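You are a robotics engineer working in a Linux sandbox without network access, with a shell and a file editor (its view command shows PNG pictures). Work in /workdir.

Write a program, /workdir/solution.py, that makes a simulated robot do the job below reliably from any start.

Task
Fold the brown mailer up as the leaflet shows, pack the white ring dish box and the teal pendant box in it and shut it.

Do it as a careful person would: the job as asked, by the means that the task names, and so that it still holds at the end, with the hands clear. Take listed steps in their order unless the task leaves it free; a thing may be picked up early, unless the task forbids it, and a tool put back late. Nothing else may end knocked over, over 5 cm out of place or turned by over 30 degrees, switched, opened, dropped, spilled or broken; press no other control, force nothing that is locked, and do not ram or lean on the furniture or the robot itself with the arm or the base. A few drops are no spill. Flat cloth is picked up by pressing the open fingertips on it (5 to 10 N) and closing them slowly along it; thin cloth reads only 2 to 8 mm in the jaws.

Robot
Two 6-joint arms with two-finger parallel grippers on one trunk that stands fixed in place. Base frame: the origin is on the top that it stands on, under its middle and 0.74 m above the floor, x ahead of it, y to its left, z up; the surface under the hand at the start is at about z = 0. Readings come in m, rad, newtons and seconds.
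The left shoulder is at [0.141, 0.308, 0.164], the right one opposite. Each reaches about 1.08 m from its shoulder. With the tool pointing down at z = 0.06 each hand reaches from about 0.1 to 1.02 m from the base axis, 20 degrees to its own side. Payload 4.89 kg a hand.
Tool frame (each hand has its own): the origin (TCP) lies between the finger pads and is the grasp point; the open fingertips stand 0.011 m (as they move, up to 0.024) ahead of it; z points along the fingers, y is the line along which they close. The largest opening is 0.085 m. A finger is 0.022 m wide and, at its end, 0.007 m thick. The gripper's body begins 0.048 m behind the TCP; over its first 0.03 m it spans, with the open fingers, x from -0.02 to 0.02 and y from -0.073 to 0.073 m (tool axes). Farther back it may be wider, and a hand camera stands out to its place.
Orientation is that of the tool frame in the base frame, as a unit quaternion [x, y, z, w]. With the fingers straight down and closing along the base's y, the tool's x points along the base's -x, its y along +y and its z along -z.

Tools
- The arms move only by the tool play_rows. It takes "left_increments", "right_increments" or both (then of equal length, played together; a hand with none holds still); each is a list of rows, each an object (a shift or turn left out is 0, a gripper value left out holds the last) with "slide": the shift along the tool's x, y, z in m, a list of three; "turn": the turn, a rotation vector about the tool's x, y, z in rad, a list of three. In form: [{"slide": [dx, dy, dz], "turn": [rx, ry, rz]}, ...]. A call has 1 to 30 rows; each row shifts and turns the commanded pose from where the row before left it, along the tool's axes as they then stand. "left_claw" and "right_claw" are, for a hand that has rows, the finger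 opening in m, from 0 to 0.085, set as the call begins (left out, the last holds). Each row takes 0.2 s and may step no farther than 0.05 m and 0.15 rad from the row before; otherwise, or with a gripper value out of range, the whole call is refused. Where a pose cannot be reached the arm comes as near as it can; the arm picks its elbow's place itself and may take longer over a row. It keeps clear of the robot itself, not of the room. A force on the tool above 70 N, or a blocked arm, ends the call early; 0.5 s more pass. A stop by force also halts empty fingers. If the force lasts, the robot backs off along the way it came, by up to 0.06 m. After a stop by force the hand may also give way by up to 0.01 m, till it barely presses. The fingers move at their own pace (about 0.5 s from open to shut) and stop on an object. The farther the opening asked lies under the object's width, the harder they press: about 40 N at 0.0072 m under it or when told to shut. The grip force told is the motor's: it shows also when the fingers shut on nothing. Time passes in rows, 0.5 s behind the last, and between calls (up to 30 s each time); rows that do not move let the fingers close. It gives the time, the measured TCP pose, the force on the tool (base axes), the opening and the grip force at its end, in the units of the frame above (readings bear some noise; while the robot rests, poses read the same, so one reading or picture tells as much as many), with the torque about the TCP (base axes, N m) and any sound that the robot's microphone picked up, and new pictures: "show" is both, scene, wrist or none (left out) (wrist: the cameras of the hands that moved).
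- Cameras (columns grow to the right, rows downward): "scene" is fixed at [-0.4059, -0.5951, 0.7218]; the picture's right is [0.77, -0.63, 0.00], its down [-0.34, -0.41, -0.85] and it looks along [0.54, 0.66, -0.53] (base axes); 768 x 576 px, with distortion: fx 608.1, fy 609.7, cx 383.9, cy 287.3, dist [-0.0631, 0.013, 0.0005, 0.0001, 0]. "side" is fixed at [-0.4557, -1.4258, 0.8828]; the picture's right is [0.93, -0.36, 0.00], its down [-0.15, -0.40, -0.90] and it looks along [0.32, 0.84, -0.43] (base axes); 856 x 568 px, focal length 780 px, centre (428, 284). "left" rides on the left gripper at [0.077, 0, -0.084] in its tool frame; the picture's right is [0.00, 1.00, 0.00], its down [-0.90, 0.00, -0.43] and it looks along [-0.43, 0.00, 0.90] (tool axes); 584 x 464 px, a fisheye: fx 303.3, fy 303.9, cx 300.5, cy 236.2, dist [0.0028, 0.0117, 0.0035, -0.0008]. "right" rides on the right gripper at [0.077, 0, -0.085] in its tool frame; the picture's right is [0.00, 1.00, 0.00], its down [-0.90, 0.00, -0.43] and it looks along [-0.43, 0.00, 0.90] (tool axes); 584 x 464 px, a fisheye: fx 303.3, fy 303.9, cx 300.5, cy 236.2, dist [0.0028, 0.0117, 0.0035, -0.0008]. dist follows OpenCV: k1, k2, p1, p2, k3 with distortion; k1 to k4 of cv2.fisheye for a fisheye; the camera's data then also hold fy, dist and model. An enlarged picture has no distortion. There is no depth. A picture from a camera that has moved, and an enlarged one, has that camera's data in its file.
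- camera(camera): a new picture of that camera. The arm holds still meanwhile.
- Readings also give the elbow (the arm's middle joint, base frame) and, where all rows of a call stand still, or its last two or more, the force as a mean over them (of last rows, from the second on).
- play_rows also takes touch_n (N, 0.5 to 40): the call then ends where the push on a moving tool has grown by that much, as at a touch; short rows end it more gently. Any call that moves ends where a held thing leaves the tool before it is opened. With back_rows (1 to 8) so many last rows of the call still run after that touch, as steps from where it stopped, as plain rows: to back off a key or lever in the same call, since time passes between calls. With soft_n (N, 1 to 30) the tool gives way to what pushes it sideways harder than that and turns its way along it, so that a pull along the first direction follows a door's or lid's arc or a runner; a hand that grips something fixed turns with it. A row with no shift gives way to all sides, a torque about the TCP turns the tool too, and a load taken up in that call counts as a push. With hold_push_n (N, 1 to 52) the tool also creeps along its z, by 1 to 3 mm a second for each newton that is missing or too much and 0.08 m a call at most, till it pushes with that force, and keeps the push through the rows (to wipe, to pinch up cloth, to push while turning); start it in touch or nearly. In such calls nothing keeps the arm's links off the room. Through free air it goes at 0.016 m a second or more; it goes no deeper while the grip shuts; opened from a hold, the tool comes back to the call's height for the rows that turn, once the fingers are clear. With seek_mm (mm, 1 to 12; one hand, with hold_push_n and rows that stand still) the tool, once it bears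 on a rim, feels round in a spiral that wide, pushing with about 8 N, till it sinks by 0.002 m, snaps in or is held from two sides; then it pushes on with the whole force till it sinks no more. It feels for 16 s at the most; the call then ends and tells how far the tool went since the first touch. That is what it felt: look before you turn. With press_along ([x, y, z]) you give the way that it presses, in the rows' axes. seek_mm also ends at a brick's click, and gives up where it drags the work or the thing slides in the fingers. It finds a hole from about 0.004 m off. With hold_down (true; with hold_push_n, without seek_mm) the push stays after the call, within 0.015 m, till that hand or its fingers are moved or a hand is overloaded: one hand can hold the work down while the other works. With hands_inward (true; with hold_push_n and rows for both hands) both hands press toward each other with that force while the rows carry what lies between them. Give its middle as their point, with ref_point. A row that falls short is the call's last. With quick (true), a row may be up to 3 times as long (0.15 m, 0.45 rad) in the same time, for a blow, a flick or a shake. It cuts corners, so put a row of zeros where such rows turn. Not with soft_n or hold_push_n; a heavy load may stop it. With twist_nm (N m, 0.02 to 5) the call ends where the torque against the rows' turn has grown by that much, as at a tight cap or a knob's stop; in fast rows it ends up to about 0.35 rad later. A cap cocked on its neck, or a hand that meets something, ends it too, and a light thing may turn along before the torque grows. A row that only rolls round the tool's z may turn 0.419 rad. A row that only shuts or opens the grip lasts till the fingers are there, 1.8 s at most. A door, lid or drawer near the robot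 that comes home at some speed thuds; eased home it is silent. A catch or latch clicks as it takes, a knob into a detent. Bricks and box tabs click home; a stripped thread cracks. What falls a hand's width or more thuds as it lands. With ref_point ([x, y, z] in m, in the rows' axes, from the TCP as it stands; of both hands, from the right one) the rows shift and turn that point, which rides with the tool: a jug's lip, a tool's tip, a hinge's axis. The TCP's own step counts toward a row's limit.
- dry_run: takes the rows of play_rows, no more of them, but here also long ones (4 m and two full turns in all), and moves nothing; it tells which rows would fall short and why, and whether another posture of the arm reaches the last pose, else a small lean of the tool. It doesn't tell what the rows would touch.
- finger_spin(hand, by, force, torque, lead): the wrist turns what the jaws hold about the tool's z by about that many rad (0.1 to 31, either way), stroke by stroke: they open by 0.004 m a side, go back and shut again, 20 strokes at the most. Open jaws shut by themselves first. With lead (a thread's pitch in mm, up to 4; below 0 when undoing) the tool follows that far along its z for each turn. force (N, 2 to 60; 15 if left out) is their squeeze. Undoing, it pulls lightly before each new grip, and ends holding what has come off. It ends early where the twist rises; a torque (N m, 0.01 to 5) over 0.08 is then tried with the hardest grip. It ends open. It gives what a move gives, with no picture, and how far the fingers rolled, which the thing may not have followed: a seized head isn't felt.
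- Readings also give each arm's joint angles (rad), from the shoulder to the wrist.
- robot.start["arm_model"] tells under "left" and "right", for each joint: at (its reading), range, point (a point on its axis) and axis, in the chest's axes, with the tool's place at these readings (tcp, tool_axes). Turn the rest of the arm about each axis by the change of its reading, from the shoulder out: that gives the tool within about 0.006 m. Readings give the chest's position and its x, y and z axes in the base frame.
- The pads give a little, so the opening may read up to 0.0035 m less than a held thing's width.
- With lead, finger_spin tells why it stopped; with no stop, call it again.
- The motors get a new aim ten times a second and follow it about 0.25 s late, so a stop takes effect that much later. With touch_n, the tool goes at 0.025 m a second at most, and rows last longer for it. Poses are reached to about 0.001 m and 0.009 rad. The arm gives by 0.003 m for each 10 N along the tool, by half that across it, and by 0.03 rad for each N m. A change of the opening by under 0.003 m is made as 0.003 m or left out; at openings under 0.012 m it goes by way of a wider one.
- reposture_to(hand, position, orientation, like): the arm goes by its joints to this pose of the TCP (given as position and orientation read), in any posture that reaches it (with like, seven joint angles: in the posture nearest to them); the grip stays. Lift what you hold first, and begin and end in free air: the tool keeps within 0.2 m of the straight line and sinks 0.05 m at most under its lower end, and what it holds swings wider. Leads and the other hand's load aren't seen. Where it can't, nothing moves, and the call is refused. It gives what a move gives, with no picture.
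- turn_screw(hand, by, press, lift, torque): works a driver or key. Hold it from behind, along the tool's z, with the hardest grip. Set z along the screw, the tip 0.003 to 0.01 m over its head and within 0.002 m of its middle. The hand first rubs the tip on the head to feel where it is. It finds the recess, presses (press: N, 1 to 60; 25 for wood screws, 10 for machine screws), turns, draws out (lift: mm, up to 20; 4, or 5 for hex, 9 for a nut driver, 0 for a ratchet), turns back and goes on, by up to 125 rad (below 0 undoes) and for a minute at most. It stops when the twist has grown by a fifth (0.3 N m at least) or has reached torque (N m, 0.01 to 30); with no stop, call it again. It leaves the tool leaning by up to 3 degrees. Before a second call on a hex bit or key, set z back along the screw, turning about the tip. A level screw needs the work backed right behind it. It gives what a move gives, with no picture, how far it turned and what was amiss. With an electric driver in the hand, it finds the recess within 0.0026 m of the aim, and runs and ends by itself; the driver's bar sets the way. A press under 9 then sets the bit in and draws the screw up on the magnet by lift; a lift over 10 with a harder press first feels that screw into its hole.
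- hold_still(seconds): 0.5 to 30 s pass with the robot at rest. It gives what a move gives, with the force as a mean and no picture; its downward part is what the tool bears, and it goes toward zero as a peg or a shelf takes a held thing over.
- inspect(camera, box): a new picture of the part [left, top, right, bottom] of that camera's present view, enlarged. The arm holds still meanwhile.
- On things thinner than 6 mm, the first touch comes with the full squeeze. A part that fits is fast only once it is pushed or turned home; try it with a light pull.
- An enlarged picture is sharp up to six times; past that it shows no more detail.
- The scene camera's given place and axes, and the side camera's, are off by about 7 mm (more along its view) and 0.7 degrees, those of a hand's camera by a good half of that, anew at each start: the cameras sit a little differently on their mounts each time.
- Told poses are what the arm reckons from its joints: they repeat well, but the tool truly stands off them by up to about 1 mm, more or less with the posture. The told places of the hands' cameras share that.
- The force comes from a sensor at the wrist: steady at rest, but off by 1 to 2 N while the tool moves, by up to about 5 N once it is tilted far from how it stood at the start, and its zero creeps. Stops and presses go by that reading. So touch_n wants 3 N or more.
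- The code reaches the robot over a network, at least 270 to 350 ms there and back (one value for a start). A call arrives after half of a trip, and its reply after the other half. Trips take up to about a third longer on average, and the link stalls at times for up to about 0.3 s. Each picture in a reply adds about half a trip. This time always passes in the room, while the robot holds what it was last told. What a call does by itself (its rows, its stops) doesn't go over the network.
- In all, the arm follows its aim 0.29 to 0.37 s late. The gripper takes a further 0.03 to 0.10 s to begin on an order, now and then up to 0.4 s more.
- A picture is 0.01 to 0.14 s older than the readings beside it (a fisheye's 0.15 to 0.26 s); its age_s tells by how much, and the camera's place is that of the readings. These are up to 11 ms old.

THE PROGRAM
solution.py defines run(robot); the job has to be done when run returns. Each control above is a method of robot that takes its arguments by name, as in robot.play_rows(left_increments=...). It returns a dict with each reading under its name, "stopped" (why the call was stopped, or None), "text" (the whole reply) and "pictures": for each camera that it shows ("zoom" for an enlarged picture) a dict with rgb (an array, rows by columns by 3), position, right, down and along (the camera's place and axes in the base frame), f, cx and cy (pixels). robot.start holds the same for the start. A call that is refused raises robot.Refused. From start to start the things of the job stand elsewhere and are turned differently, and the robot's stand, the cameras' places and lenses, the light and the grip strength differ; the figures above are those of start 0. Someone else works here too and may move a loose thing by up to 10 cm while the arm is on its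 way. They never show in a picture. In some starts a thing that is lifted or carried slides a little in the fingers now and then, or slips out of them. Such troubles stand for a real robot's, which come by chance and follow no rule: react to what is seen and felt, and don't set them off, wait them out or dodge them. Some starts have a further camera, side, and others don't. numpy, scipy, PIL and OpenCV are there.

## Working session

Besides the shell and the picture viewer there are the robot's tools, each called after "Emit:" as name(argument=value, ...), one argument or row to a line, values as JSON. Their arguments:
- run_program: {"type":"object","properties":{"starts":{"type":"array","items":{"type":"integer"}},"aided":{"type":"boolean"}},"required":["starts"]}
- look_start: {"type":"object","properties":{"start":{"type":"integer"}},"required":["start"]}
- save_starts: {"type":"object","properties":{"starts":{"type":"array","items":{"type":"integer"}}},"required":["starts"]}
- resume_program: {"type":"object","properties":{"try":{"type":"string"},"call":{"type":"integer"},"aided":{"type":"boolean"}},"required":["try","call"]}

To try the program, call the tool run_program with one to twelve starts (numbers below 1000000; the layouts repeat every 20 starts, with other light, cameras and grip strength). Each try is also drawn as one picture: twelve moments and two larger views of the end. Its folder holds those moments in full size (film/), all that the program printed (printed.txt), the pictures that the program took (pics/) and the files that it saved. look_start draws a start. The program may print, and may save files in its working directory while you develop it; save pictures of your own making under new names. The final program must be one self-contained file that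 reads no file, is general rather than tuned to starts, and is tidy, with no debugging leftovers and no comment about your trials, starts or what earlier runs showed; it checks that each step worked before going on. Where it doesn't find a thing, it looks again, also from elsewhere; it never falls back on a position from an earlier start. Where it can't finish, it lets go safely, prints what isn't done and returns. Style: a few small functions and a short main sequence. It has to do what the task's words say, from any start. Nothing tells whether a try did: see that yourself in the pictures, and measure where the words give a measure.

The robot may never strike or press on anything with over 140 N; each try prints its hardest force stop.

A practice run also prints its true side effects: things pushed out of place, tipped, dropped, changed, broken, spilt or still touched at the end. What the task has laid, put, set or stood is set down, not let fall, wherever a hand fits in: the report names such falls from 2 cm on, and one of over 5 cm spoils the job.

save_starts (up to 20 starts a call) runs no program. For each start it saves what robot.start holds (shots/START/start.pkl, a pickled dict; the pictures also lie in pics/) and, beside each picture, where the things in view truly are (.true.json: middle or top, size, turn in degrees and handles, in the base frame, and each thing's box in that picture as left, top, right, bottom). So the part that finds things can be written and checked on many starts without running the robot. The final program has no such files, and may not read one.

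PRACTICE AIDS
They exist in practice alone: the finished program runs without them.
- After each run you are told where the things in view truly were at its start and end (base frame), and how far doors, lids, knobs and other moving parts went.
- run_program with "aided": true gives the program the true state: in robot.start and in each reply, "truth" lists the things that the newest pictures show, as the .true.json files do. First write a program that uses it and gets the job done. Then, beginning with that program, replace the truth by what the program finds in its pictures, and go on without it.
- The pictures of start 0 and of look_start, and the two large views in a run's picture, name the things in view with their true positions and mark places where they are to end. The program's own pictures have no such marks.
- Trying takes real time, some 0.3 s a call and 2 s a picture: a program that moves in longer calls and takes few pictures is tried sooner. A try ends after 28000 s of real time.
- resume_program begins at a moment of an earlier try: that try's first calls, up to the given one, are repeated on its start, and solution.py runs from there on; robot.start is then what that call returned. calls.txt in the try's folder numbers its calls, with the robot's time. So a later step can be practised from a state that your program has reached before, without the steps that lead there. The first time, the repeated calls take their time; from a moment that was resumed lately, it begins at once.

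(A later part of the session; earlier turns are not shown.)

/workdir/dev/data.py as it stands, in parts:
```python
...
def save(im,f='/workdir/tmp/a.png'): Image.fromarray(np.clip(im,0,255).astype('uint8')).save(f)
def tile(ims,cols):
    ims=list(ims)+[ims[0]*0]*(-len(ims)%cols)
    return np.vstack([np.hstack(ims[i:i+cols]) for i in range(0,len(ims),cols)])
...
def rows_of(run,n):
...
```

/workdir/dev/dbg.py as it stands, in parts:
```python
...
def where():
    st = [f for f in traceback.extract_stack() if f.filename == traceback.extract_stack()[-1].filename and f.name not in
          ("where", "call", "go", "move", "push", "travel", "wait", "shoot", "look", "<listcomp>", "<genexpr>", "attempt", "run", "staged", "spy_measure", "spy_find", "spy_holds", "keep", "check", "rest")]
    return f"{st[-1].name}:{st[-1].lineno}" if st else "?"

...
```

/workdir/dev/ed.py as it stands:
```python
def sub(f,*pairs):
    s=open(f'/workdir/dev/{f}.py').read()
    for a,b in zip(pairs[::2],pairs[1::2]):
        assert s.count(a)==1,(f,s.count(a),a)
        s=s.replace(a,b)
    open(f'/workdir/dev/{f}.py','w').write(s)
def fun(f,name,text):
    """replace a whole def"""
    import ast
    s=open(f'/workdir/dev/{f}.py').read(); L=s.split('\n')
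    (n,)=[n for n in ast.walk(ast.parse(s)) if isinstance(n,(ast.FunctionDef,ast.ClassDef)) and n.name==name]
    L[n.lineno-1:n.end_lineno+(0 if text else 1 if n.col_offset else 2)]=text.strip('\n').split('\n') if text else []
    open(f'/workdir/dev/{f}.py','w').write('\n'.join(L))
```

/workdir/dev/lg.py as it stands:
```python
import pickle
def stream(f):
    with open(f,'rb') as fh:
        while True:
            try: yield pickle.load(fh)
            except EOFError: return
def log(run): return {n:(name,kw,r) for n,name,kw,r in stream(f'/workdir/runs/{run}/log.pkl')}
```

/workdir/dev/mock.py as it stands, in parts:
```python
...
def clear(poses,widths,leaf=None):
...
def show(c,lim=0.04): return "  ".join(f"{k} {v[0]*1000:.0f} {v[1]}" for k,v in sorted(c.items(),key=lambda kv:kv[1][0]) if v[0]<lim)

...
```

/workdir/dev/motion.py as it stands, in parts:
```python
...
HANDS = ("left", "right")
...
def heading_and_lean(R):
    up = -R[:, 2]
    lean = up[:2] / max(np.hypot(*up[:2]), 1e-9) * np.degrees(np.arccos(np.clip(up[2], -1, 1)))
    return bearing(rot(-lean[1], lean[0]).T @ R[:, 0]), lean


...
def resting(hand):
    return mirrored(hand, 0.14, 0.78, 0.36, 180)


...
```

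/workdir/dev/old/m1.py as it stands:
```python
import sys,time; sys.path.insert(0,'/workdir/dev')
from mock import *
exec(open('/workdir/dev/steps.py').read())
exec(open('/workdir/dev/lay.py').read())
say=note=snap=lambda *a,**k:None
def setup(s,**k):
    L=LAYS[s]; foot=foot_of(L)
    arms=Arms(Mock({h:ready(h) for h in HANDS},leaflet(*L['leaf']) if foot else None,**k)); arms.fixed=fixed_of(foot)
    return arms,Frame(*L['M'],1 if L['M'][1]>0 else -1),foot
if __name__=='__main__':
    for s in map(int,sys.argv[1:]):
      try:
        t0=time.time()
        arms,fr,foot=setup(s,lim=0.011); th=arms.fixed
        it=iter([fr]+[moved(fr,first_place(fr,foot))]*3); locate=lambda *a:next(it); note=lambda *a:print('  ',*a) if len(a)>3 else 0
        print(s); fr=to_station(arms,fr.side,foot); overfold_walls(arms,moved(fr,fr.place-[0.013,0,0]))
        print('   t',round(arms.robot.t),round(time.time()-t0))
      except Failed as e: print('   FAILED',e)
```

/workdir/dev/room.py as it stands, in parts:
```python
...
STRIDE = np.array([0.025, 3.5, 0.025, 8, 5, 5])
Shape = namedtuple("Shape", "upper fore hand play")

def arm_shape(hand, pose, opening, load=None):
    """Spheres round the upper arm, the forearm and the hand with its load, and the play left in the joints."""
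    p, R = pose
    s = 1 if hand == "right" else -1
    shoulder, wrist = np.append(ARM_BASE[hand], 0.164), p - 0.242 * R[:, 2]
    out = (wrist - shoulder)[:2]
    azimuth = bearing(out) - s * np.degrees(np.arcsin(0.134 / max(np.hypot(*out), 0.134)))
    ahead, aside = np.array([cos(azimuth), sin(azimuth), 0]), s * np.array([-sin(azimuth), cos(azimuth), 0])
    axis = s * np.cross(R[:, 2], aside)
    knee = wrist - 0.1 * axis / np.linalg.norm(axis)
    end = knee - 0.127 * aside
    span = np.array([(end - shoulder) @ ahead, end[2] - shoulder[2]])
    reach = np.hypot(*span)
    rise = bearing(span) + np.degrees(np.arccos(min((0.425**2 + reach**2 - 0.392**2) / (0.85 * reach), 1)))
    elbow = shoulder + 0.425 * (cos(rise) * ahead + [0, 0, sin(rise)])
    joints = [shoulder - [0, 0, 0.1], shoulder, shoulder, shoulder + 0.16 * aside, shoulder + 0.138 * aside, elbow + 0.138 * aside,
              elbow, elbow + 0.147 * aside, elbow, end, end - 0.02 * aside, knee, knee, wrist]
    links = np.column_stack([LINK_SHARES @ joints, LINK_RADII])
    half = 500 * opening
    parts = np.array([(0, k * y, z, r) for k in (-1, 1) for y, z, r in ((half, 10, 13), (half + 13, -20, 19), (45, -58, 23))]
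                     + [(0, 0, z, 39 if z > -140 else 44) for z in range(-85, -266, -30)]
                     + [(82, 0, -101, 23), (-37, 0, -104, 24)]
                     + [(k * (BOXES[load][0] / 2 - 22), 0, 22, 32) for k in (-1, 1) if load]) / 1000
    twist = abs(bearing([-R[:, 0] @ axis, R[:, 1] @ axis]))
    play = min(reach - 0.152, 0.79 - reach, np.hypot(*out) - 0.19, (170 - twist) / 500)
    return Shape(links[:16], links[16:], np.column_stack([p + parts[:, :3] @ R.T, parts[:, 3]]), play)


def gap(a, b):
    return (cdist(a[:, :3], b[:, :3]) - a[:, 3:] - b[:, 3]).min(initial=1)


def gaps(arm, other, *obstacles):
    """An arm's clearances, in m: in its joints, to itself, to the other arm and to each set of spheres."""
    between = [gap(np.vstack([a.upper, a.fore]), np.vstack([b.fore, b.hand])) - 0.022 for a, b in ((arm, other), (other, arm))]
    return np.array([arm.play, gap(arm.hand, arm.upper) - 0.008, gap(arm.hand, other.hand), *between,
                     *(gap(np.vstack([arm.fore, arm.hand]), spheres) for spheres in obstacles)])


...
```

```bash
cd /workdir/dev && cat > q1.py <<'E'
from data import *
run='049_start80'
names=['base']*3+['shoulder']*4+['upper']*9+['elbow']*4+['fore']*11+['w1']*5+['w2']*4+['fing']*6+['body']*7+['cam','plug']
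def rep(P,W):
    S={h:arm_shape(h,P[h],W[h]) for h in HANDS}; A,B=(np.vstack(S[h][:3]) for h in HANDS)
    D=cdist(A[:,:3],B[:,:3])-A[:,3:]-B[:,3]; best={}
    for i in range(len(A)):
        for j in range(len(B)): best[names[i],names[j]]=min(best.get((names[i],names[j]),9),D[i,j])
    return [(k,round(1000*v)) for k,v in sorted(best.items(),key=lambda kv:kv[1])[:3]]
rows,W,end=rows_of(run,96)
for i in range(0,31,3): print(i,rows[i]['left'][0].round(3),np.round(heading_and_lean(rows[i]['left'][1])[0]),heading_and_lean(rows[i]['left'][1])[1].round(),rep(rows[i],W))
for n in (96,97,99):
    rows,W,end=rows_of(run,n); print(n,'end',end['left'][0].round(3),end['right'][0].round(3),heading_and_lean(end['right'][1]),rep(end,W),'aim',rep(rows[-1 if n!=97 else 1],W))
print(log(run)[96][2]['left_elbow'],log(run)[96][2]['right_elbow'],[arm_shape(h,rows_of(run,96)[2][h],0).fore[0].round(3) for h in HANDS])
E
OMP_NUM_THREADS=1 python3 q1.py
```

```text
0 [0.013 0.127 0.097] 62.0 [-5.  2.] [(('body', 'fing'), 83), (('w1', 'body'), 87), (('cam', 'fing'), 90)]
3 [0.044 0.163 0.191] 54.0 [4. 2.] [(('fing', 'fing'), 20), (('body', 'fing'), 47), (('body', 'body'), 47)]
6 [0.067 0.203 0.285] 47.0 [13.  3.] [(('fing', 'body'), 29), (('body', 'body'), 35), (('body', 'w2'), 39)]
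9 [0.143 0.242 0.32 ] 62.0 [11.  2.] [(('plug', 'body'), 36), (('plug', 'w2'), 38), (('fing', 'body'), 40)]
12 [0.202 0.28  0.277] 74.0 [ 8. -9.] [(('plug', 'body'), 48), (('body', 'body'), 54), (('body', 'w2'), 59)]
15 [0.242 0.339 0.233] 87.0 [  5. -19.] [(('w2', 'body'), 67), (('body', 'body'), 72), (('w1', 'body'), 73)]
18 [0.262 0.407 0.189] 99.0 [  2. -29.] [(('shoulder', 'fing'), 81), (('w2', 'body'), 87), (('w1', 'body'), 87)]
21 [0.329 0.407 0.219] 113.0 [ -0. -14.] [(('shoulder', 'fing'), 69), (('upper', 'fing'), 89), (('shoulder', 'body'), 99)]
24 [0.395 0.409 0.248] 127.0 [-2.  1.] [(('shoulder', 'fing'), 70), (('upper', 'fing'), 78), (('shoulder', 'body'), 96)]
27 [0.384 0.526 0.276] 140.0 [-2.  1.] [(('upper', 'body'), 69), (('upper', 'w2'), 72), (('upper', 'fing'), 72)]
30 [0.337 0.637 0.304] 154.0 [-1.  0.] [(('upper', 'body'), 37), (('upper', 'w2'), 43), (('elbow', 'body'), 48)]
96 end [0.344 0.625 0.302] [0.192 0.114 0.19 ] (np.float64(-118.24941663420526), array([-1.159,  0.375])) [(('upper', 'body'), 40), (('upper', 'w2'), 44), (('elbow', 'body'), 51)] aim [(('upper', 'body'), 37), (('upper', 'w2'), 43), (('elbow', 'body'), 48)]
97 end [0.344 0.625 0.302] [0.192 0.114 0.19 ] (np.float64(-118.24941663420526), array([-1.159,  0.375])) [(('upper', 'body'), 40), (('upper', 'w2'), 45), (('elbow', 'body'), 52)] aim [(('upper', 'body'), 35), (('upper', 'w2'), 42), (('elbow', 'body'), 45)]
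99 end [0.344 0.625 0.302] [0.192 0.114 0.19 ] (np.float64(-118.24941663420526), array([-1.159,  0.375])) [(('upper', 'body'), 40), (('upper', 'w2'), 45), (('elbow', 'body'), 52)] aim [(('elbow', 'body'), 20), (('upper', 'body'), 28), (('elbow', 'w2'), 29)]
[-0.021, 0.27, 0.5531] [0.0871, -0.3529, 0.583] [array([-0.027,  0.274,  0.553,  0.06 ]), array([ 0.093, -0.356,  0.583,  0.06 ])]
```

```bash
cd /workdir/dev && cat m1.py | head -60; cat mock.py | head -90; ls ../shots | head -30 | tr '\n' ' '; ls ../shots/0 ../shots/0/pics
```

```text
"""Whole job without physics, with a scene that is always as expected."""
import sys,time; sys.path.insert(0,'/workdir/dev')
from mock import *
for f in ('see','scene','steps'): exec(compile(open(f'/workdir/dev/{f}.py').read(),f,'exec'))
exec(open('/workdir/dev/old/lay.py').read().split('def layout')[0])
for k,v in {7:(-0.244,-0.068,100),10:(-0.208,-0.312,88),13:(-0.196,-0.164,96),8:(-0.2,-0.2,90),17:(-0.2,-0.2,90)}.items(): LAYS[k]['leaf']=v
EDGE={0:.576,1:.624,5:.68,7:-.434,10:-.385,12:.62,13:-.388,15:.628,19:.68}
_route,_grow=route,grow; CNT=[0]
def grow(*a): CNT[0]+=1; return _grow(*a)
def route(*a):
    import traceback
    CNT[0]=0; w=_route(*a)
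    if CNT[0]>150 or len(w or [])>16: print('   route',CNT[0]//2,'iters',a[3],a[4],len(w or []),'poses',[f.name for f in traceback.extract_stack()][-4:-2])
    return w
def setup(s,**k):
    L=LAYS[s]; arms=Arms(Mock({h:resting(h) for h in HANDS},leaflet(*L['leaf']),**k)); sc=Scene(arms)
    sc.places={'card':np.array(L['M']),'white':np.array(L['white']),'teal':np.array(L['teal'])}; sc.side=1 if L['M'][1]>0 else -1
    e=EDGE.get(s,L['leaf'][0]+np.sign(L['leaf'][0])*0.165); X,Y=GRID[...,0]*np.sign(e),GRID[...,1]*sc.side
    T=np.float32((X<abs(e))&(X>abs(e)-.75)&(Y>-.485)&(Y<.83)&~footprint(leaflet_slabs(L['leaf'])))
    g=globals(); g['likeliest']=lambda *a:(L['leaf'],1); g['plan_view']=lambda *a:T; g['match']=lambda *a:1; sc.holds=lambda *a:True
    sc.chart([]); sc.shoot=lambda *h:list(h); sc.measure=lambda *a:True; sc.look=lambda h,e=(),**k:sc.expect(e) or True
    def find(c,hs,*a):
        if arms.robot.drop: sc.places[c]=arms.robot.drop; arms.robot.drop=None; sc.places[c]=np.array(sc.places[c])
        return True
    sc.find=find; arms.robot.drop=None
    def width(h):
        import traceback; fs=traceback.extract_stack(limit=3); w=arms.robot.w[h]
        return h in arms.loads and BOXES[arms.loads[h]][1]/1000 or {'pinch_flap':.003,'roll_side':.009}.get(fs[-2].name,w)
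    arms.width=width; arms.push=lambda *a:None
    def force(h):
        f=sys._getframe(1); return f.f_locals['out']*10 if f.f_code.co_name=='lift_edge' else np.zeros(3)
    arms.force=force
    play=arms.robot.play_rows
    def pr(**k):
        for h in HANDS:
            if 0.07<k.get(h+'_claw',0)<0.076 and .043<arms.robot.w[h]<.047:
                p,R=arms.robot.P[h]; q=p+R[:,2]*tip_ahead(.053); arms.robot.drop=(q[0],q[1],heading_and_lean(R)[0]); print('   park',h,np.round(arms.robot.drop,3),np.round(heading_and_lean(R)[1]))
        return play(**k)
    arms.robot.play_rows=pr
    return arms,sc
if __name__=='__main__':
    n=len(STEPS)
    if sys.argv[1][0]=='-': n=-int(sys.argv.pop(1))
    for s in map(int,sys.argv[1:]):
        t0=time.time(); arms,sc=setup(s,lim=0.008); print(s)
        try:
            for st in STEPS[1:n]: st(arms,sc)
            let_go(arms,.26)
        except Failed as e:
            import traceback; print('   FAILED',e,[f"{f.name}:{f.lineno}" for f in traceback.extract_tb(e.__traceback__)][1:])
        print('   t',round(arms.robot.t),'calls',arms.robot.n,'cpu',round(time.time()-t0),flush=True)
"""Offline clearance model."""
import numpy as np, cv2, pickle
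from scipy.spatial import cKDTree
from scipy.spatial.distance import cdist
from PIL import Image
exec(open('/workdir/dev/motion.py').read())
exec(open('/workdir/dev/card.py').read())
exec(open('/workdir/dev/room.py').read())
np.set_printoptions(precision=3, suppress=True, linewidth=200)
Z=np.array([0,0,1.])
def arm_points(hand,p,R):
    s=1 if hand=='right' else -1
    b=np.r_[ARM_BASE[hand],0.164]
    W=p-0.242*R[:,2]; d=(W-b)[:2]; r=np.hypot(*d)
    az=bearing(d)-s*np.degrees(np.arcsin(min(1,0.134/r)))
    f=np.array([cos(az),sin(az),0]); n=s*np.array([-sin(az),cos(az),0])
    a=-s*np.cross(n,R[:,2]); a/=np.linalg.norm(a)
    V=W-0.1*a; U=V-0.127*n
    x,z=(U-b)@f,(U-b)[2]; D=np.hypot(x,z)
    e=np.arctan2(z,x)+np.arccos(np.clip((0.425**2+D*D-0.392**2)/(2*0.425*D),-1,1))
    E=b+0.425*(np.cos(e)*f+np.sin(e)*Z)
    q4=np.pi-np.arccos(np.clip((0.425**2+0.392**2-D*D)/(2*.425*.392),-1,1))
    q7=np.degrees(np.arctan2(R[:,1]@a,-R[:,0]@a))
    return dict(b=b,f=f,n=n,a=a,W=W,V=V,U=U,E=E,r=r,q7=q7,q4=q4,az=az,z=R[:,2])
def caps(hand,p,R):
    k=arm_points(hand,p,R); b,n,E,U,V,W,z,a=[k[x] for x in 'b n E U V W z a'.split()]
    return k,[('base',b-0.1*Z,b+0.02*Z,0.062),('shoulder',b+0.04*n,b+0.158*n,0.06),('upper',b+0.138*n,E+0.138*n,0.05),('elbow',E+0.027*n,E+0.147*n,0.058),
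      ('fore',E+0.007*n,U,0.04),('w1',U-0.02*n,U+0.12*n,0.04),('w2',V-0.02*a,W,0.04),('w3',W-0.02*z,W+0.1*z,0.04)]
def spheres(cs):
    P=[];r=[];nm=[]
    for name,a,b,rad in cs:
        n=max(2,int(np.linalg.norm(np.array(a)-b)/0.015)); P.append(np.linspace(a,b,n)); r+=[rad]*n; nm+=[name]*n
    return np.vstack(P),np.array(r),nm
def hull_pts(a,b,step=0.004):
    """lofted box between two rectangles (x0,x1,y0,y1,z)"""
    a,b=np.array(a,float)/1000,np.array(b,float)/1000; out=[]
    n=max(2,int(np.abs(a-b).max()/step)+1)
    for i,t in enumerate(np.linspace(0,1,n)):
        x0,x1,y0,y1,z=a+(b-a)*t
        xs=np.linspace(x0,x1,max(2,int(abs(x1-x0)/step)+1)); ys=np.linspace(y0,y1,max(2,int(abs(y1-y0)/step)+1))
        X,Y=np.meshgrid(xs,ys); m=np.ones(X.shape,bool)
        if 0<i<n-1: m[1:-1,1:-1]=False
        out.append(np.c_[X[m],Y[m],np.full(m.sum(),z)])
    return np.vstack(out)
_g={}
def gripper(w):
    w=round(w,3)
    if w in _g: return _g[w]
    t=tip_ahead(w)*1000; h=w*500
    th=np.arcsin(0.037/0.0575)-np.arcsin((w/2-0.0057)/0.0575)
    dy=30.6+31.5*np.cos(th)+3.75*np.sin(th); dz=54.9+31.5*np.sin(th)-3.75*np.cos(th)-138.6
    parts=[]
    for s in (1,-1):
        parts+=[('pad',hull_pts((-11,11,s*h,s*(h+7.5),t),(-11,11,s*h,s*(h+7.5),t-37.5),0.003)),
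          ('follower',hull_pts((-7.5,7.5,s*(h+6),s*(h+12.5),t-6),(-13.5,13.5,s*(h+3),s*(h+31),t-50),0.003)),
          ('coupler',hull_pts((-13.5,13.5,s*(h+20),s*(h+31),t-50),(-13.5,13.5,s*(dy-6),s*(dy+6.5),dz))),
          ('link',hull_pts((-19.5,19.5,s*(h+2),s*(h+13),t-55),(-19.5,19.5,s*7,s*19,-78))),
          ('driver',hull_pts((-13,13,s*(dy-6),s*(dy+6),dz),(-13,13,s*25,s*37,-90)))]
    parts+=[('body',hull_pts((-30,30,-37,37,-65),(-37.5,37.5,-37.5,37.5,-101),0.006)),
       ('cyl',np.array([[0.04*cos(a),0.04*sin(a),z] for a in range(0,360,10) for z in np.arange(-0.1,-0.3,-0.007)])),
       ('camera',hull_pts((65,98,-14,14,-84),(65,98,-14,14,-118),0.005)),('strut',hull_pts((70,80,-5,5,-105),(30,40,-5,5,-130),0.005)),
       ('back',hull_pts((-55,-30,-20,20,-84),(-55,-30,-20,20,-124),0.005))]
    _g[w]=np.vstack([p for _,p in parts]),np.array(sum([[n]*len(p) for n,p in parts],[]))
    return _g[w]
MPOLE=spheres([('pole',(0,0,0.1),(-0.17,0,0.9),0.02),('foot',(0,0,0.069),(0,0,0.07),0.052),('plate',(-0.1,0.02,0.09),(0.062,0.022,0.09),0.012),('plate',(-0.1,-0.02,0.09),(0.062,-0.022,0.09),0.012)])
def clear(poses,widths,leaf=None):
    out={};S={};G={}
    for h,(p,R) in poses.items():
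        k,cs=caps(h,p,R); S[h]=spheres(cs); g,nm=gripper(widths[h]); G[h]=(p+g@R.T,np.zeros(len(g)),nm)
        out[h[0]+' reach']=(k['r']-0.19,''); out[h[0]+' q7']=((175-abs(k['q7']))/1000,''); out[h[0]+' elbow']=((2.785-k['q4'])*0.4,'')
        d=dist(cat(G[h],spheres(cs[6:])),spheres(cs[:3])); out[h[0]+' self']=(d[0]-0.02,d[1])
        d=dist(cat(G[h],S[h]),MPOLE); out[h[0]+' pole']=(d[0]+0.005,d[1])
        if leaf is not None:
            P,r,nm=cat(G[h],S[h]); d=leaf.query(P,distance_upper_bound=0.1)[0]-r; i=d.argmin(); out[h[0]+' leaf']=(d[i],nm[i])
    if len(poses)==2:
        d,i=cKDTree(G['left'][0]).query(G['right'][0][::2],distance_upper_bound=0.04); j=d.argmin()
        out['arms']=min(dist(cat(G['left'],S['left']),S['right']),dist(S['left'],G['right']),(d[j],G['left'][2][min(i[j],len(G['left'][2])-1)]+'/'+G['right'][2][2*j]))
    return out
def cat(a,b): return np.vstack([a[0],b[0]]),np.r_[a[1],b[1]],list(a[2])+list(b[2])
def dist(a,b):
    D=cdist(a[0],b[0])-a[1][:,None]-b[1]; i,j=np.unravel_index(D.argmin(),D.shape); return D[i,j],a[2][i]+'/'+b[2][j]
def leaflet(cx,cy,yaw):
    a,t=np.meshgrid(np.linspace(-.21,.21,60),np.linspace(0,1,50))
    P=np.vstack([np.c_[a.ravel(),-0.0955+0.149*t.ravel(),0.266*t.ravel()],np.c_[a.ravel(),0.096-0.02*t.ravel(),0.266*t.ravel()]])
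    return cKDTree(P@rot(z=yaw).T+[cx,cy,0])
def show(c,lim=0.04): return "  ".join(f"{k} {v[0]*1000:.0f} {v[1]}" for k,v in sorted(c.items(),key=lambda kv:kv[1][0]) if v[0]<lim)

class Mock:
    """Plays rows without physics and prints the tightest clearances of each call."""
    class Refused(Exception): pass
0 1 10 11 12 13 14 15 16 17 18 19 2 3 4 5 6 7 8 9 ../shots/0:
pics
start.pkl

../shots/0/pics:
000_left.json
000_left.png
000_left.true.json
000_right.json
000_right.png
000_right.true.json
000_scene.json
000_scene.png
000_scene.true.json
000_side.json
000_side.png
000_side.true.json
```

```bash
cd /workdir/dev && sed -n 90,125p mock.py; cat > q1.py <<'E'
from data import *
ims=[]
for s in range(20):
    f=f'/workdir/shots/{s}/pics/000_side.png'
    if not os.path.exists(f): f=f.replace('side','scene')
    im=cv2.resize(np.array(Image.open(f).convert('RGB')),(300,210),interpolation=cv2.INTER_AREA); cv2.putText(im,str(s),(5,20),0,.7,(255,255,0),2); ims.append(im)
save(tile(ims,5))
E
OMP_NUM_THREADS=1 python3 q1.py
```

```text
    class Refused(Exception): pass
    def __init__(self,poses,leaf=None,lim=0.02,verbose=True):
        self.P=dict(poses); self.w={h:OPEN for h in HANDS}; self.leaf=leaf; self.t=0; self.n=0; self.lim=lim; self.verbose=verbose; self.worst={}
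        self.start=self.newest=self.read()
    def read(self):
        r=dict(stopped=None,t=round(self.t,1),text='',pictures={})
        for h,(p,R) in self.P.items():
            r.update({h+'_position':p,h+'_orientation':Rot.from_matrix(R).as_quat(),h+'_contact_force':[0,0,0],h+'_grip_width':self.w[h]})
        return r
    def hold_still(self,seconds): self.t+=seconds+.4; return self.read()
    def camera(self,camera): return self.read()
    def play_rows(self,**k):
        import traceback
        rows={h:k[h+'_increments'] for h in HANDS if h+'_increments' in k}; worst={}
        for h in rows: self.w[h]=k.get(h+'_claw',self.w[h])
        n=len(next(iter(rows.values()))); self.t+=0.2*n+0.95; self.n+=1
        for i in range(n):
            for h in rows:
                p,R=self.P[h]; r=rows[h][i]; self.P[h]=(p+R@r['slide'],R@Rot.from_rotvec(r['turn']).as_matrix())
            for key,v in clear(self.P,self.w,self.leaf).items():
                if key not in worst or v[0]<worst[key][0]: worst[key]=(v[0],f"{v[1]}@{i+1}/{n}")
        where=[f"{f.name}:{f.lineno}" for f in traceback.extract_stack() if f.name not in('<module>','go','move','play_rows','pr')]
        for key,v in worst.items():
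            if key not in self.worst or v[0]<self.worst[key][0]: self.worst[key]=(v[0],v[1]+' '+where[-1])
        if self.verbose and show(worst,self.lim): print(f"  t={self.t:.0f}",'>'.join(where[-2:]),'|',show(worst,self.lim))
        return self.read()

_pp={}
for n,(par,out,cr,ol) in PANELS.items():
    ol=np.array(ol,'f'); g=np.array([(u,v) for u in np.arange(ol[:,0].min(),ol[:,0].max(),3.) for v in np.arange(ol[:,1].min(),ol[:,1].max(),3.) if cv2.pointPolygonTest(ol,(float(u),float(v)),False)>0])
    e=np.vstack([np.linspace(a,b,max(2,int(np.linalg.norm(a-b)/2))) for a,b in zip(ol,np.roll(ol,1,0))])
    g=np.vstack([g,e]); _pp[n]=np.c_[g,np.full(len(g),1.5)]
def card_pts(fr,ang):
    return {n:fr.point(_pp[n]@R.T+t) for n,(R,t) in fold(ang).items() if n in _pp}
def card_clear(fr,ang,hand,pose,w,lim=8,skip=()):
    g,nm=gripper(w); P=pose[0]+g@pose[1].T; T=cKDTree(P); S=spheres(caps(hand,*pose)[1]); out={}
```

View /workdir/tmp/a.png

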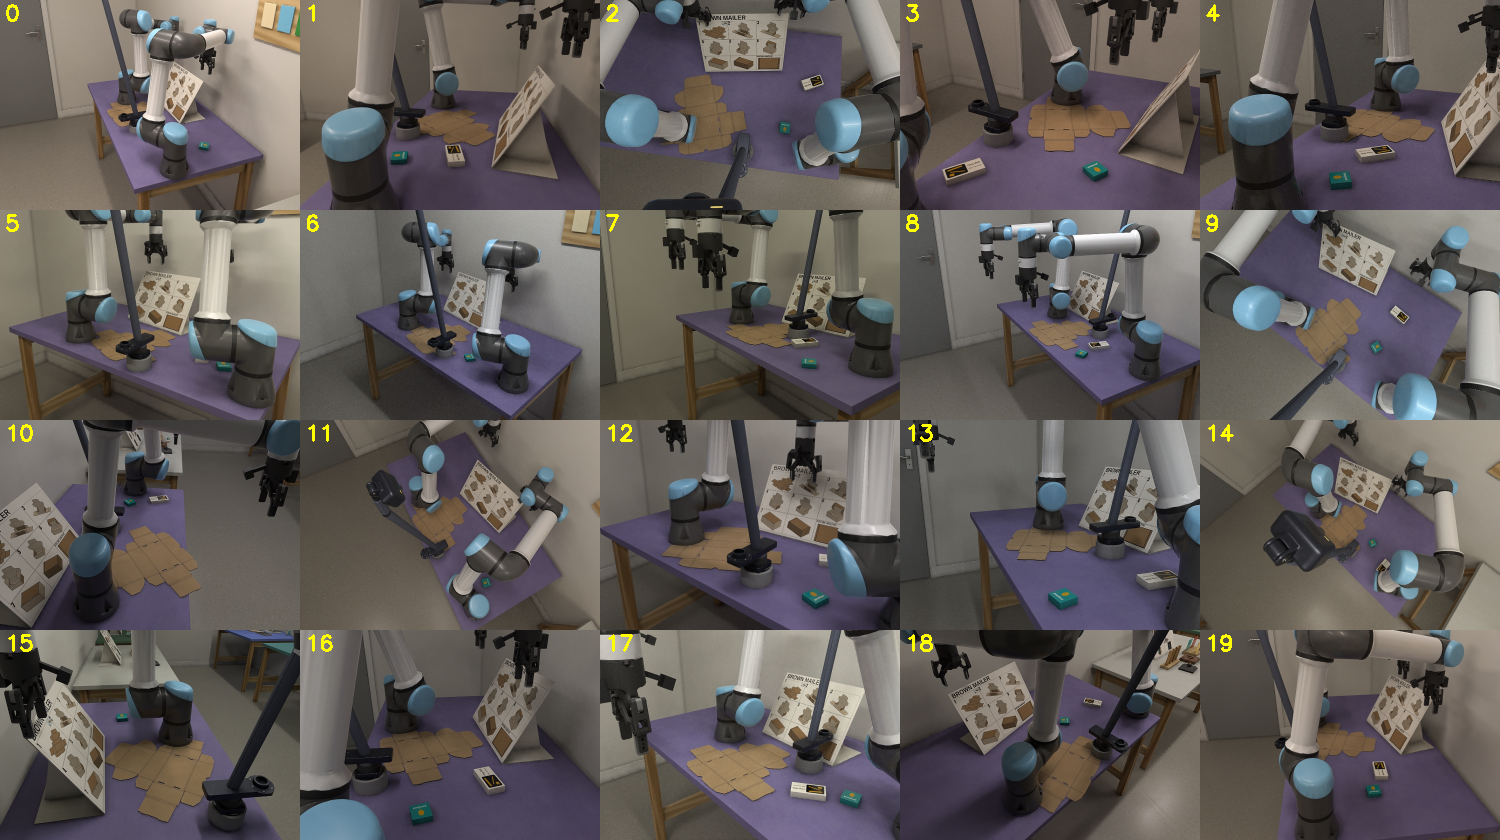

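```bash
cd /workdir/dev && cat > q1.py <<'E'
from data import *
from multiprocessing import Pool
names=np.array(['base']*3+['shoulder']*4+['upper']*9+['elbow']*4+['fore']*11+['w1']*5+['w2']*4+['fing']*6+['body']*7+['cam','plug'])
U=list(dict.fromkeys(names)); idx=[np.where(names==u)[0][0] for u in U]
def rep(P,W):
    S={h:arm_shape(h,P[h],W[h]) for h in HANDS}; A,B=(np.vstack(S[h][:3]) for h in HANDS)
    D=cdist(A[:,:3],B[:,:3])-A[:,3:]-B[:,3]; D=np.minimum.reduceat(np.minimum.reduceat(D,idx,0),idx,1); return np.minimum(D,D.T)
def job(run):
    L=log(run); best=np.ones((len(U),)*2); stops=[]; low=(1,0)
    for n,(name,kw,r) in L.items():
        if name!='play_rows' or n==min(L): continue
        try: rows,W,end=rows_of2(L,n)
        except IndexError: continue
        if 'other arm' in str([v for k,v in r.items() if 'reach' in k]): stops.append((run,n,rep(end,W)))
        elif not r['stopped'] and not any('reach' in k for k in r):
            for P in rows[1::2]:
                D=rep(P,W); best=np.minimum(best,D); low=min(low,(D[2:4,5:9].min(),n))
    return best,stops,(run,round(1000*low[0]),low[1])
def rows_of2(L,n):
    global log
    import data; data.log=lambda run:L; return rows_of(None,n)
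if __name__=='__main__':
    R=Pool(2).map(job,[os.path.basename(r) for r in sorted(glob.glob('/workdir/runs/04[3-9]*'))])
    B=np.min([r[0] for r in R],0); print(U); print(np.minimum(99,(1000*B).round()).astype(int))
    for r in R:
        for run,n,D in r[1]: print(run,n,[(U[i],U[j],round(1000*D[i,j])) for i in range(len(U)) for j in range(i,len(U)) if D[i,j]<0.055])
    print(sorted([r[2] for r in R],key=lambda x:x[1])[:14])
E
OMP_NUM_THREADS=1 python3 q1.py | sed "s/np.str_//g"
```

```text
multiprocessing.pool.RemoteTraceback: 
"""
Traceback (most recent call last):
  File "/workdir/dev/q1.py", line 9, in job
    L=log(run); best=np.ones((len(U),)*2); stops=[]; low=(1,0)
  File "/workdir/dev/lg.py", line 7, in log
    def log(run): return {n:(name,kw,r) for n,name,kw,r in stream(f'/workdir/runs/{run}/log.pkl')}
                                                           ~~~~~~^^^^^^^^^^^^^^^^^^^^^^^^^^^^^^^^
  File "/workdir/dev/lg.py", line 3, in stream
    with open(f,'rb') as fh:
         ~~~~^^^^^^^^
FileNotFoundError: [Errno 2] No such file or directory: '/workdir/runs/043_start7/log.pkl'
"""

The above exception was the direct cause of the following exception:

Traceback (most recent call last):
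  File "/workdir/dev/q1.py", line 23, in <module>
    R=Pool(2).map(job,[os.path.basename(r) for r in sorted(glob.glob('/workdir/runs/04[3-9]*'))])
FileNotFoundError: [Errno 2] No such file or directory: '/workdir/runs/043_start7/log.pkl'
```

```bash
cd /workdir/dev && sed -i "s#\[os.path.basename(r) for r in sorted(glob.glob('/workdir/runs/04\[3-9\]\*'))\]#[r.split('/')[-2] for r in sorted(glob.glob('/workdir/runs/04[3-9]*/log.pkl'))]#" q1.py && OMP_NUM_THREADS=1 python3 q1.py 2>&1 | tail -22 | sed "s/np.str_//g"
```

```text
[('base'), ('shoulder'), ('upper'), ('elbow'), ('fore'), ('w1'), ('w2'), ('fing'), ('body'), ('cam'), ('plug')]
[[99 99 99 99 99 99 99 18 53 95 72]
 [99 99 99 99 99 99 90 15 42 37 40]
 [99 99 99 99 80 78 35 48 31 23 56]
 [99 99 99 99 99 97 70 99 52 99 99]
 [99 99 80 99 99 59 45 60 33 99 52]
 [99 99 78 97 59 55 36 48 25 99 41]
 [99 90 35 70 45 36 43 36 41 96 40]
 [18 15 48 99 60 48 36  0 22 75 11]
 [53 42 31 52 33 25 41 22 40 79 21]
 [95 37 23 99 99 99 96 75 79 85 61]
 [72 40 56 99 52 41 40 11 21 61 10]]
044_start34 27 [(('base'), ('fing'), 22), (('shoulder'), ('fing'), 15), (('shoulder'), ('body'), 44), (('shoulder'), ('cam'), 45), (('upper'), ('cam'), 24)]
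044_start34 28 [(('base'), ('fing'), 21), (('shoulder'), ('fing'), 15), (('shoulder'), ('body'), 44), (('shoulder'), ('cam'), 45), (('upper'), ('cam'), 23)]
045_start54 27 [(('base'), ('fing'), 22), (('shoulder'), ('fing'), 14), (('shoulder'), ('body'), 43), (('shoulder'), ('plug'), 55), (('upper'), ('plug'), 49)]
045_start54 31 [(('base'), ('fing'), 19), (('shoulder'), ('fing'), 17), (('shoulder'), ('body'), 44), (('shoulder'), ('plug'), 55)]
049_start80 96 [(('upper'), ('w2'), 44), (('upper'), ('body'), 40), (('elbow'), ('body'), 51)]
049_start80 97 [(('upper'), ('w2'), 45), (('upper'), ('body'), 40), (('elbow'), ('body'), 52)]
049_start80 99 [(('upper'), ('w2'), 45), (('upper'), ('body'), 40), (('elbow'), ('body'), 52)]
[('045_start47', 31, 79), ('049_start80', 40, 98), ('046_start67', 44, 72), ('045_start53', 47, 39), ('046_start73', 49, 56), ('049_start93', 50, 56), ('044_start30', 51, 69), ('044_start38', 56, 53), ('046_start72', 57, 98), ('044_start34', 58, 29), ('046_start74', 60, 38), ('047_start72', 60, 98), ('046_start68', 62, 33), ('045_start40', 63, 118)]
```

```bash
cd /workdir/dev && grep -B3 -A3 "force on" ../runs/049_start85/notes.txt | cut -c1-200; cat > q1.py <<'E'
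from data import *
run='049_start85'
rows,W,end=rows_of(run,183)
for i,P in enumerate(rows): print(i,P['left'][0].round(3),show(clear(P,W),0.03))
print(log(run)[183][2]['stopped'])
for run,n in (('047_start75',37),):
    rows,W,end=rows_of(run,n); print(show(clear(rows[-1],W),0.05),rows[0]['left'][0],heading_and_lean(rows[0]['left'][1])); print(log(run)[n][2]['stopped'])
E
OMP_NUM_THREADS=1 python3 q1.py
```

```text
#180 lock_side:1160 t=491.3 L[0,0,0]w0.0 r[0,-2,38]w0.0 B=88.0 liw=88.7 lwt=90.6
#181 lock_side:1161 t=493.3 L[0,0,0]w0.0 r[0,-3,39]w0.0 L=-1.0
   LOOK lock_side:1161 True [ 1.4 -0.9  0.8] rbe:0/-7 liw:90/89
#183 fold_sides:1192 t=496.3 L[0,0,0]w34.7 r[-1,0,5]w0.0 M=(0.217,-0.119,0.002,-90.0,0) stopped:stopped in row 6 (right hand): the force on the tool passed its limit at 70 N (the readings are from aft
#184 fold_sides:1192 t=497.7 L[0,0,0]w34.7 R[1,-5,36]w0.0 
#185 fold_sides:1193 t=499.8 l[0,0,1]w34.7 R[2,0,0]w0.0 M=(0.216,-0.119,0.002,-90.0,0)
#186 fold_sides:1194 t=501.4 L[0,0,3]w9.5 r[2,0,0]w0.0 M=(0.218,-0.119,0.002,-90.0,0)
0 [0.274 0.051 0.24 ] 
1 [0.26  0.029 0.207] 
2 [0.246 0.007 0.174] 
3 [ 0.228 -0.013  0.141] 
4 [ 0.211 -0.034  0.109] 
5 [ 0.211 -0.034  0.084] 
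6 [ 0.211 -0.034  0.059] arms 29 coupler/coupler
stopped in row 6 (right hand): the force on the tool passed its limit at 70 N (the readings are from after the stop); the commanded pose is now the measured one
l q7 21   r elbow 45   r pole 47 coupler/foot  r self 47 w2/upper [ 0.156 -0.2    0.026] (np.float64(-30.820782876299383), array([26.102,  8.893]))
stopped in row 1 (left hand): the force on the tool passed its limit at 70 N (the readings are from after the stop); the commanded pose is now the measured one
```

```bash
cd /workdir/dev && cat > e1.py <<'E'
from ed import *
sub('room','''    between = [gap(np.vstack([a.upper, a.fore]), np.vstack([b.fore, b.hand])) - 0.022 for a, b in ((arm, other), (other, arm))]
''','''    between = [gap(np.vstack([a.upper, a.fore, a.elbow]), np.vstack([b.fore, b.hand])) - 0.022 for a, b in ((arm, other), (other, arm))]
''','"upper fore hand play"','"upper elbow fore hand play"',
'''    return Shape(links[:16], links[16:], np.column_stack([p + parts[:, :3] @ R.T, parts[:, 3]]), play)''',
'''    return Shape(links[:16], links[16:20] + (0, 0, 0, 0.03), links[16:], np.column_stack([p + parts[:, :3] @ R.T, parts[:, 3]]), play)''',
'"""Spheres round the upper arm, the forearm and the hand with its load,','"""Spheres round the upper arm, the elbow\'s berth, the forearm and the hand with its load,')
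sub('motion','0.14, 0.78, 0.36, 180','0.14, 0.83, 0.33, 180')
sub('m1',"'roll_side':.009","'seat_tabs':.009")
sub('mock',"h+'_grip_width':self.w[h]})","h+'_grip_width':self.w[h],h+'_gripper_force':20,'heard':'click'})")
E
python3 e1.py; export OMP_NUM_THREADS=1; (timeout 570 python3 m1.py 0 1 2 3 4 5 6 7 8 9 > ../tmp/ma.txt 2>&1 & timeout 570 python3 m1.py 10 11 12 13 14 15 16 17 18 19 > ../tmp/mb.txt 2>&1; wait); cat ../tmp/ma.txt ../tmp/mb.txt | grep -v -E "park |fold_ear.*elbow" | cut -c1-150
```

```text
0
   FAILED there is no clear way for the left hand ['bring_blank:305', 'attempt:5', '<genexpr>:5', 'raise_lid:285', 'rest:154', 'travel:150']
   t 143 calls 55 cpu 20
1
  t=226 fold_back_wall:346>travel:147 | r leaf 6 pad@9/9
   t 627 calls 212 cpu 55
2
   t 573 calls 190 cpu 55
3
   t 580 calls 198 cpu 51
4
   t 628 calls 214 cpu 60
5
  t=59 drag_blank:247>pinch_flap:222 | l elbow 6 @4/4
  t=61 pinch_flap:225>lift_edge:201 | l elbow 6 @1/7
  t=65 pinch_flap:225>lift_edge:205 | l elbow 6 @1/13
  t=66 pinch_flap:225>lift_edge:207 | l elbow 6 @1/3
  t=68 drag_blank:247>pinch_flap:228 | l elbow 6 @1/2
  t=70 drag_blank:247>pinch_flap:229 | l elbow 6 @1/9
  t=72 drag_blank:247>pinch_flap:230 | l elbow 6 @1/3
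   t 621 calls 211 cpu 49
6
   t 593 calls 201 cpu 48
7
  t=90 rest:154>travel:147 | arms 3 coupler/follower@5/30  r reach 6 @10/30
   t 593 calls 200 cpu 67
8
   t 584 calls 198 cpu 60
9
   t 619 calls 211 cpu 59
10
   t 592 calls 199 cpu 49
11
   t 594 calls 201 cpu 55
12
   t 590 calls 200 cpu 60
13
   t 605 calls 200 cpu 49
14
   t 648 calls 216 cpu 75
15
   t 549 calls 180 cpu 47
16
   FAILED there is no clear way for the left hand ['bring_blank:304', 'attempt:5', '<genexpr>:5', 'drag_blank:249', 'rest:154', 'travel:150']
   t 76 calls 32 cpu 16
17
   t 584 calls 198 cpu 61
18
   t 622 calls 212 cpu 69
19
   t 623 calls 210 cpu 64
```

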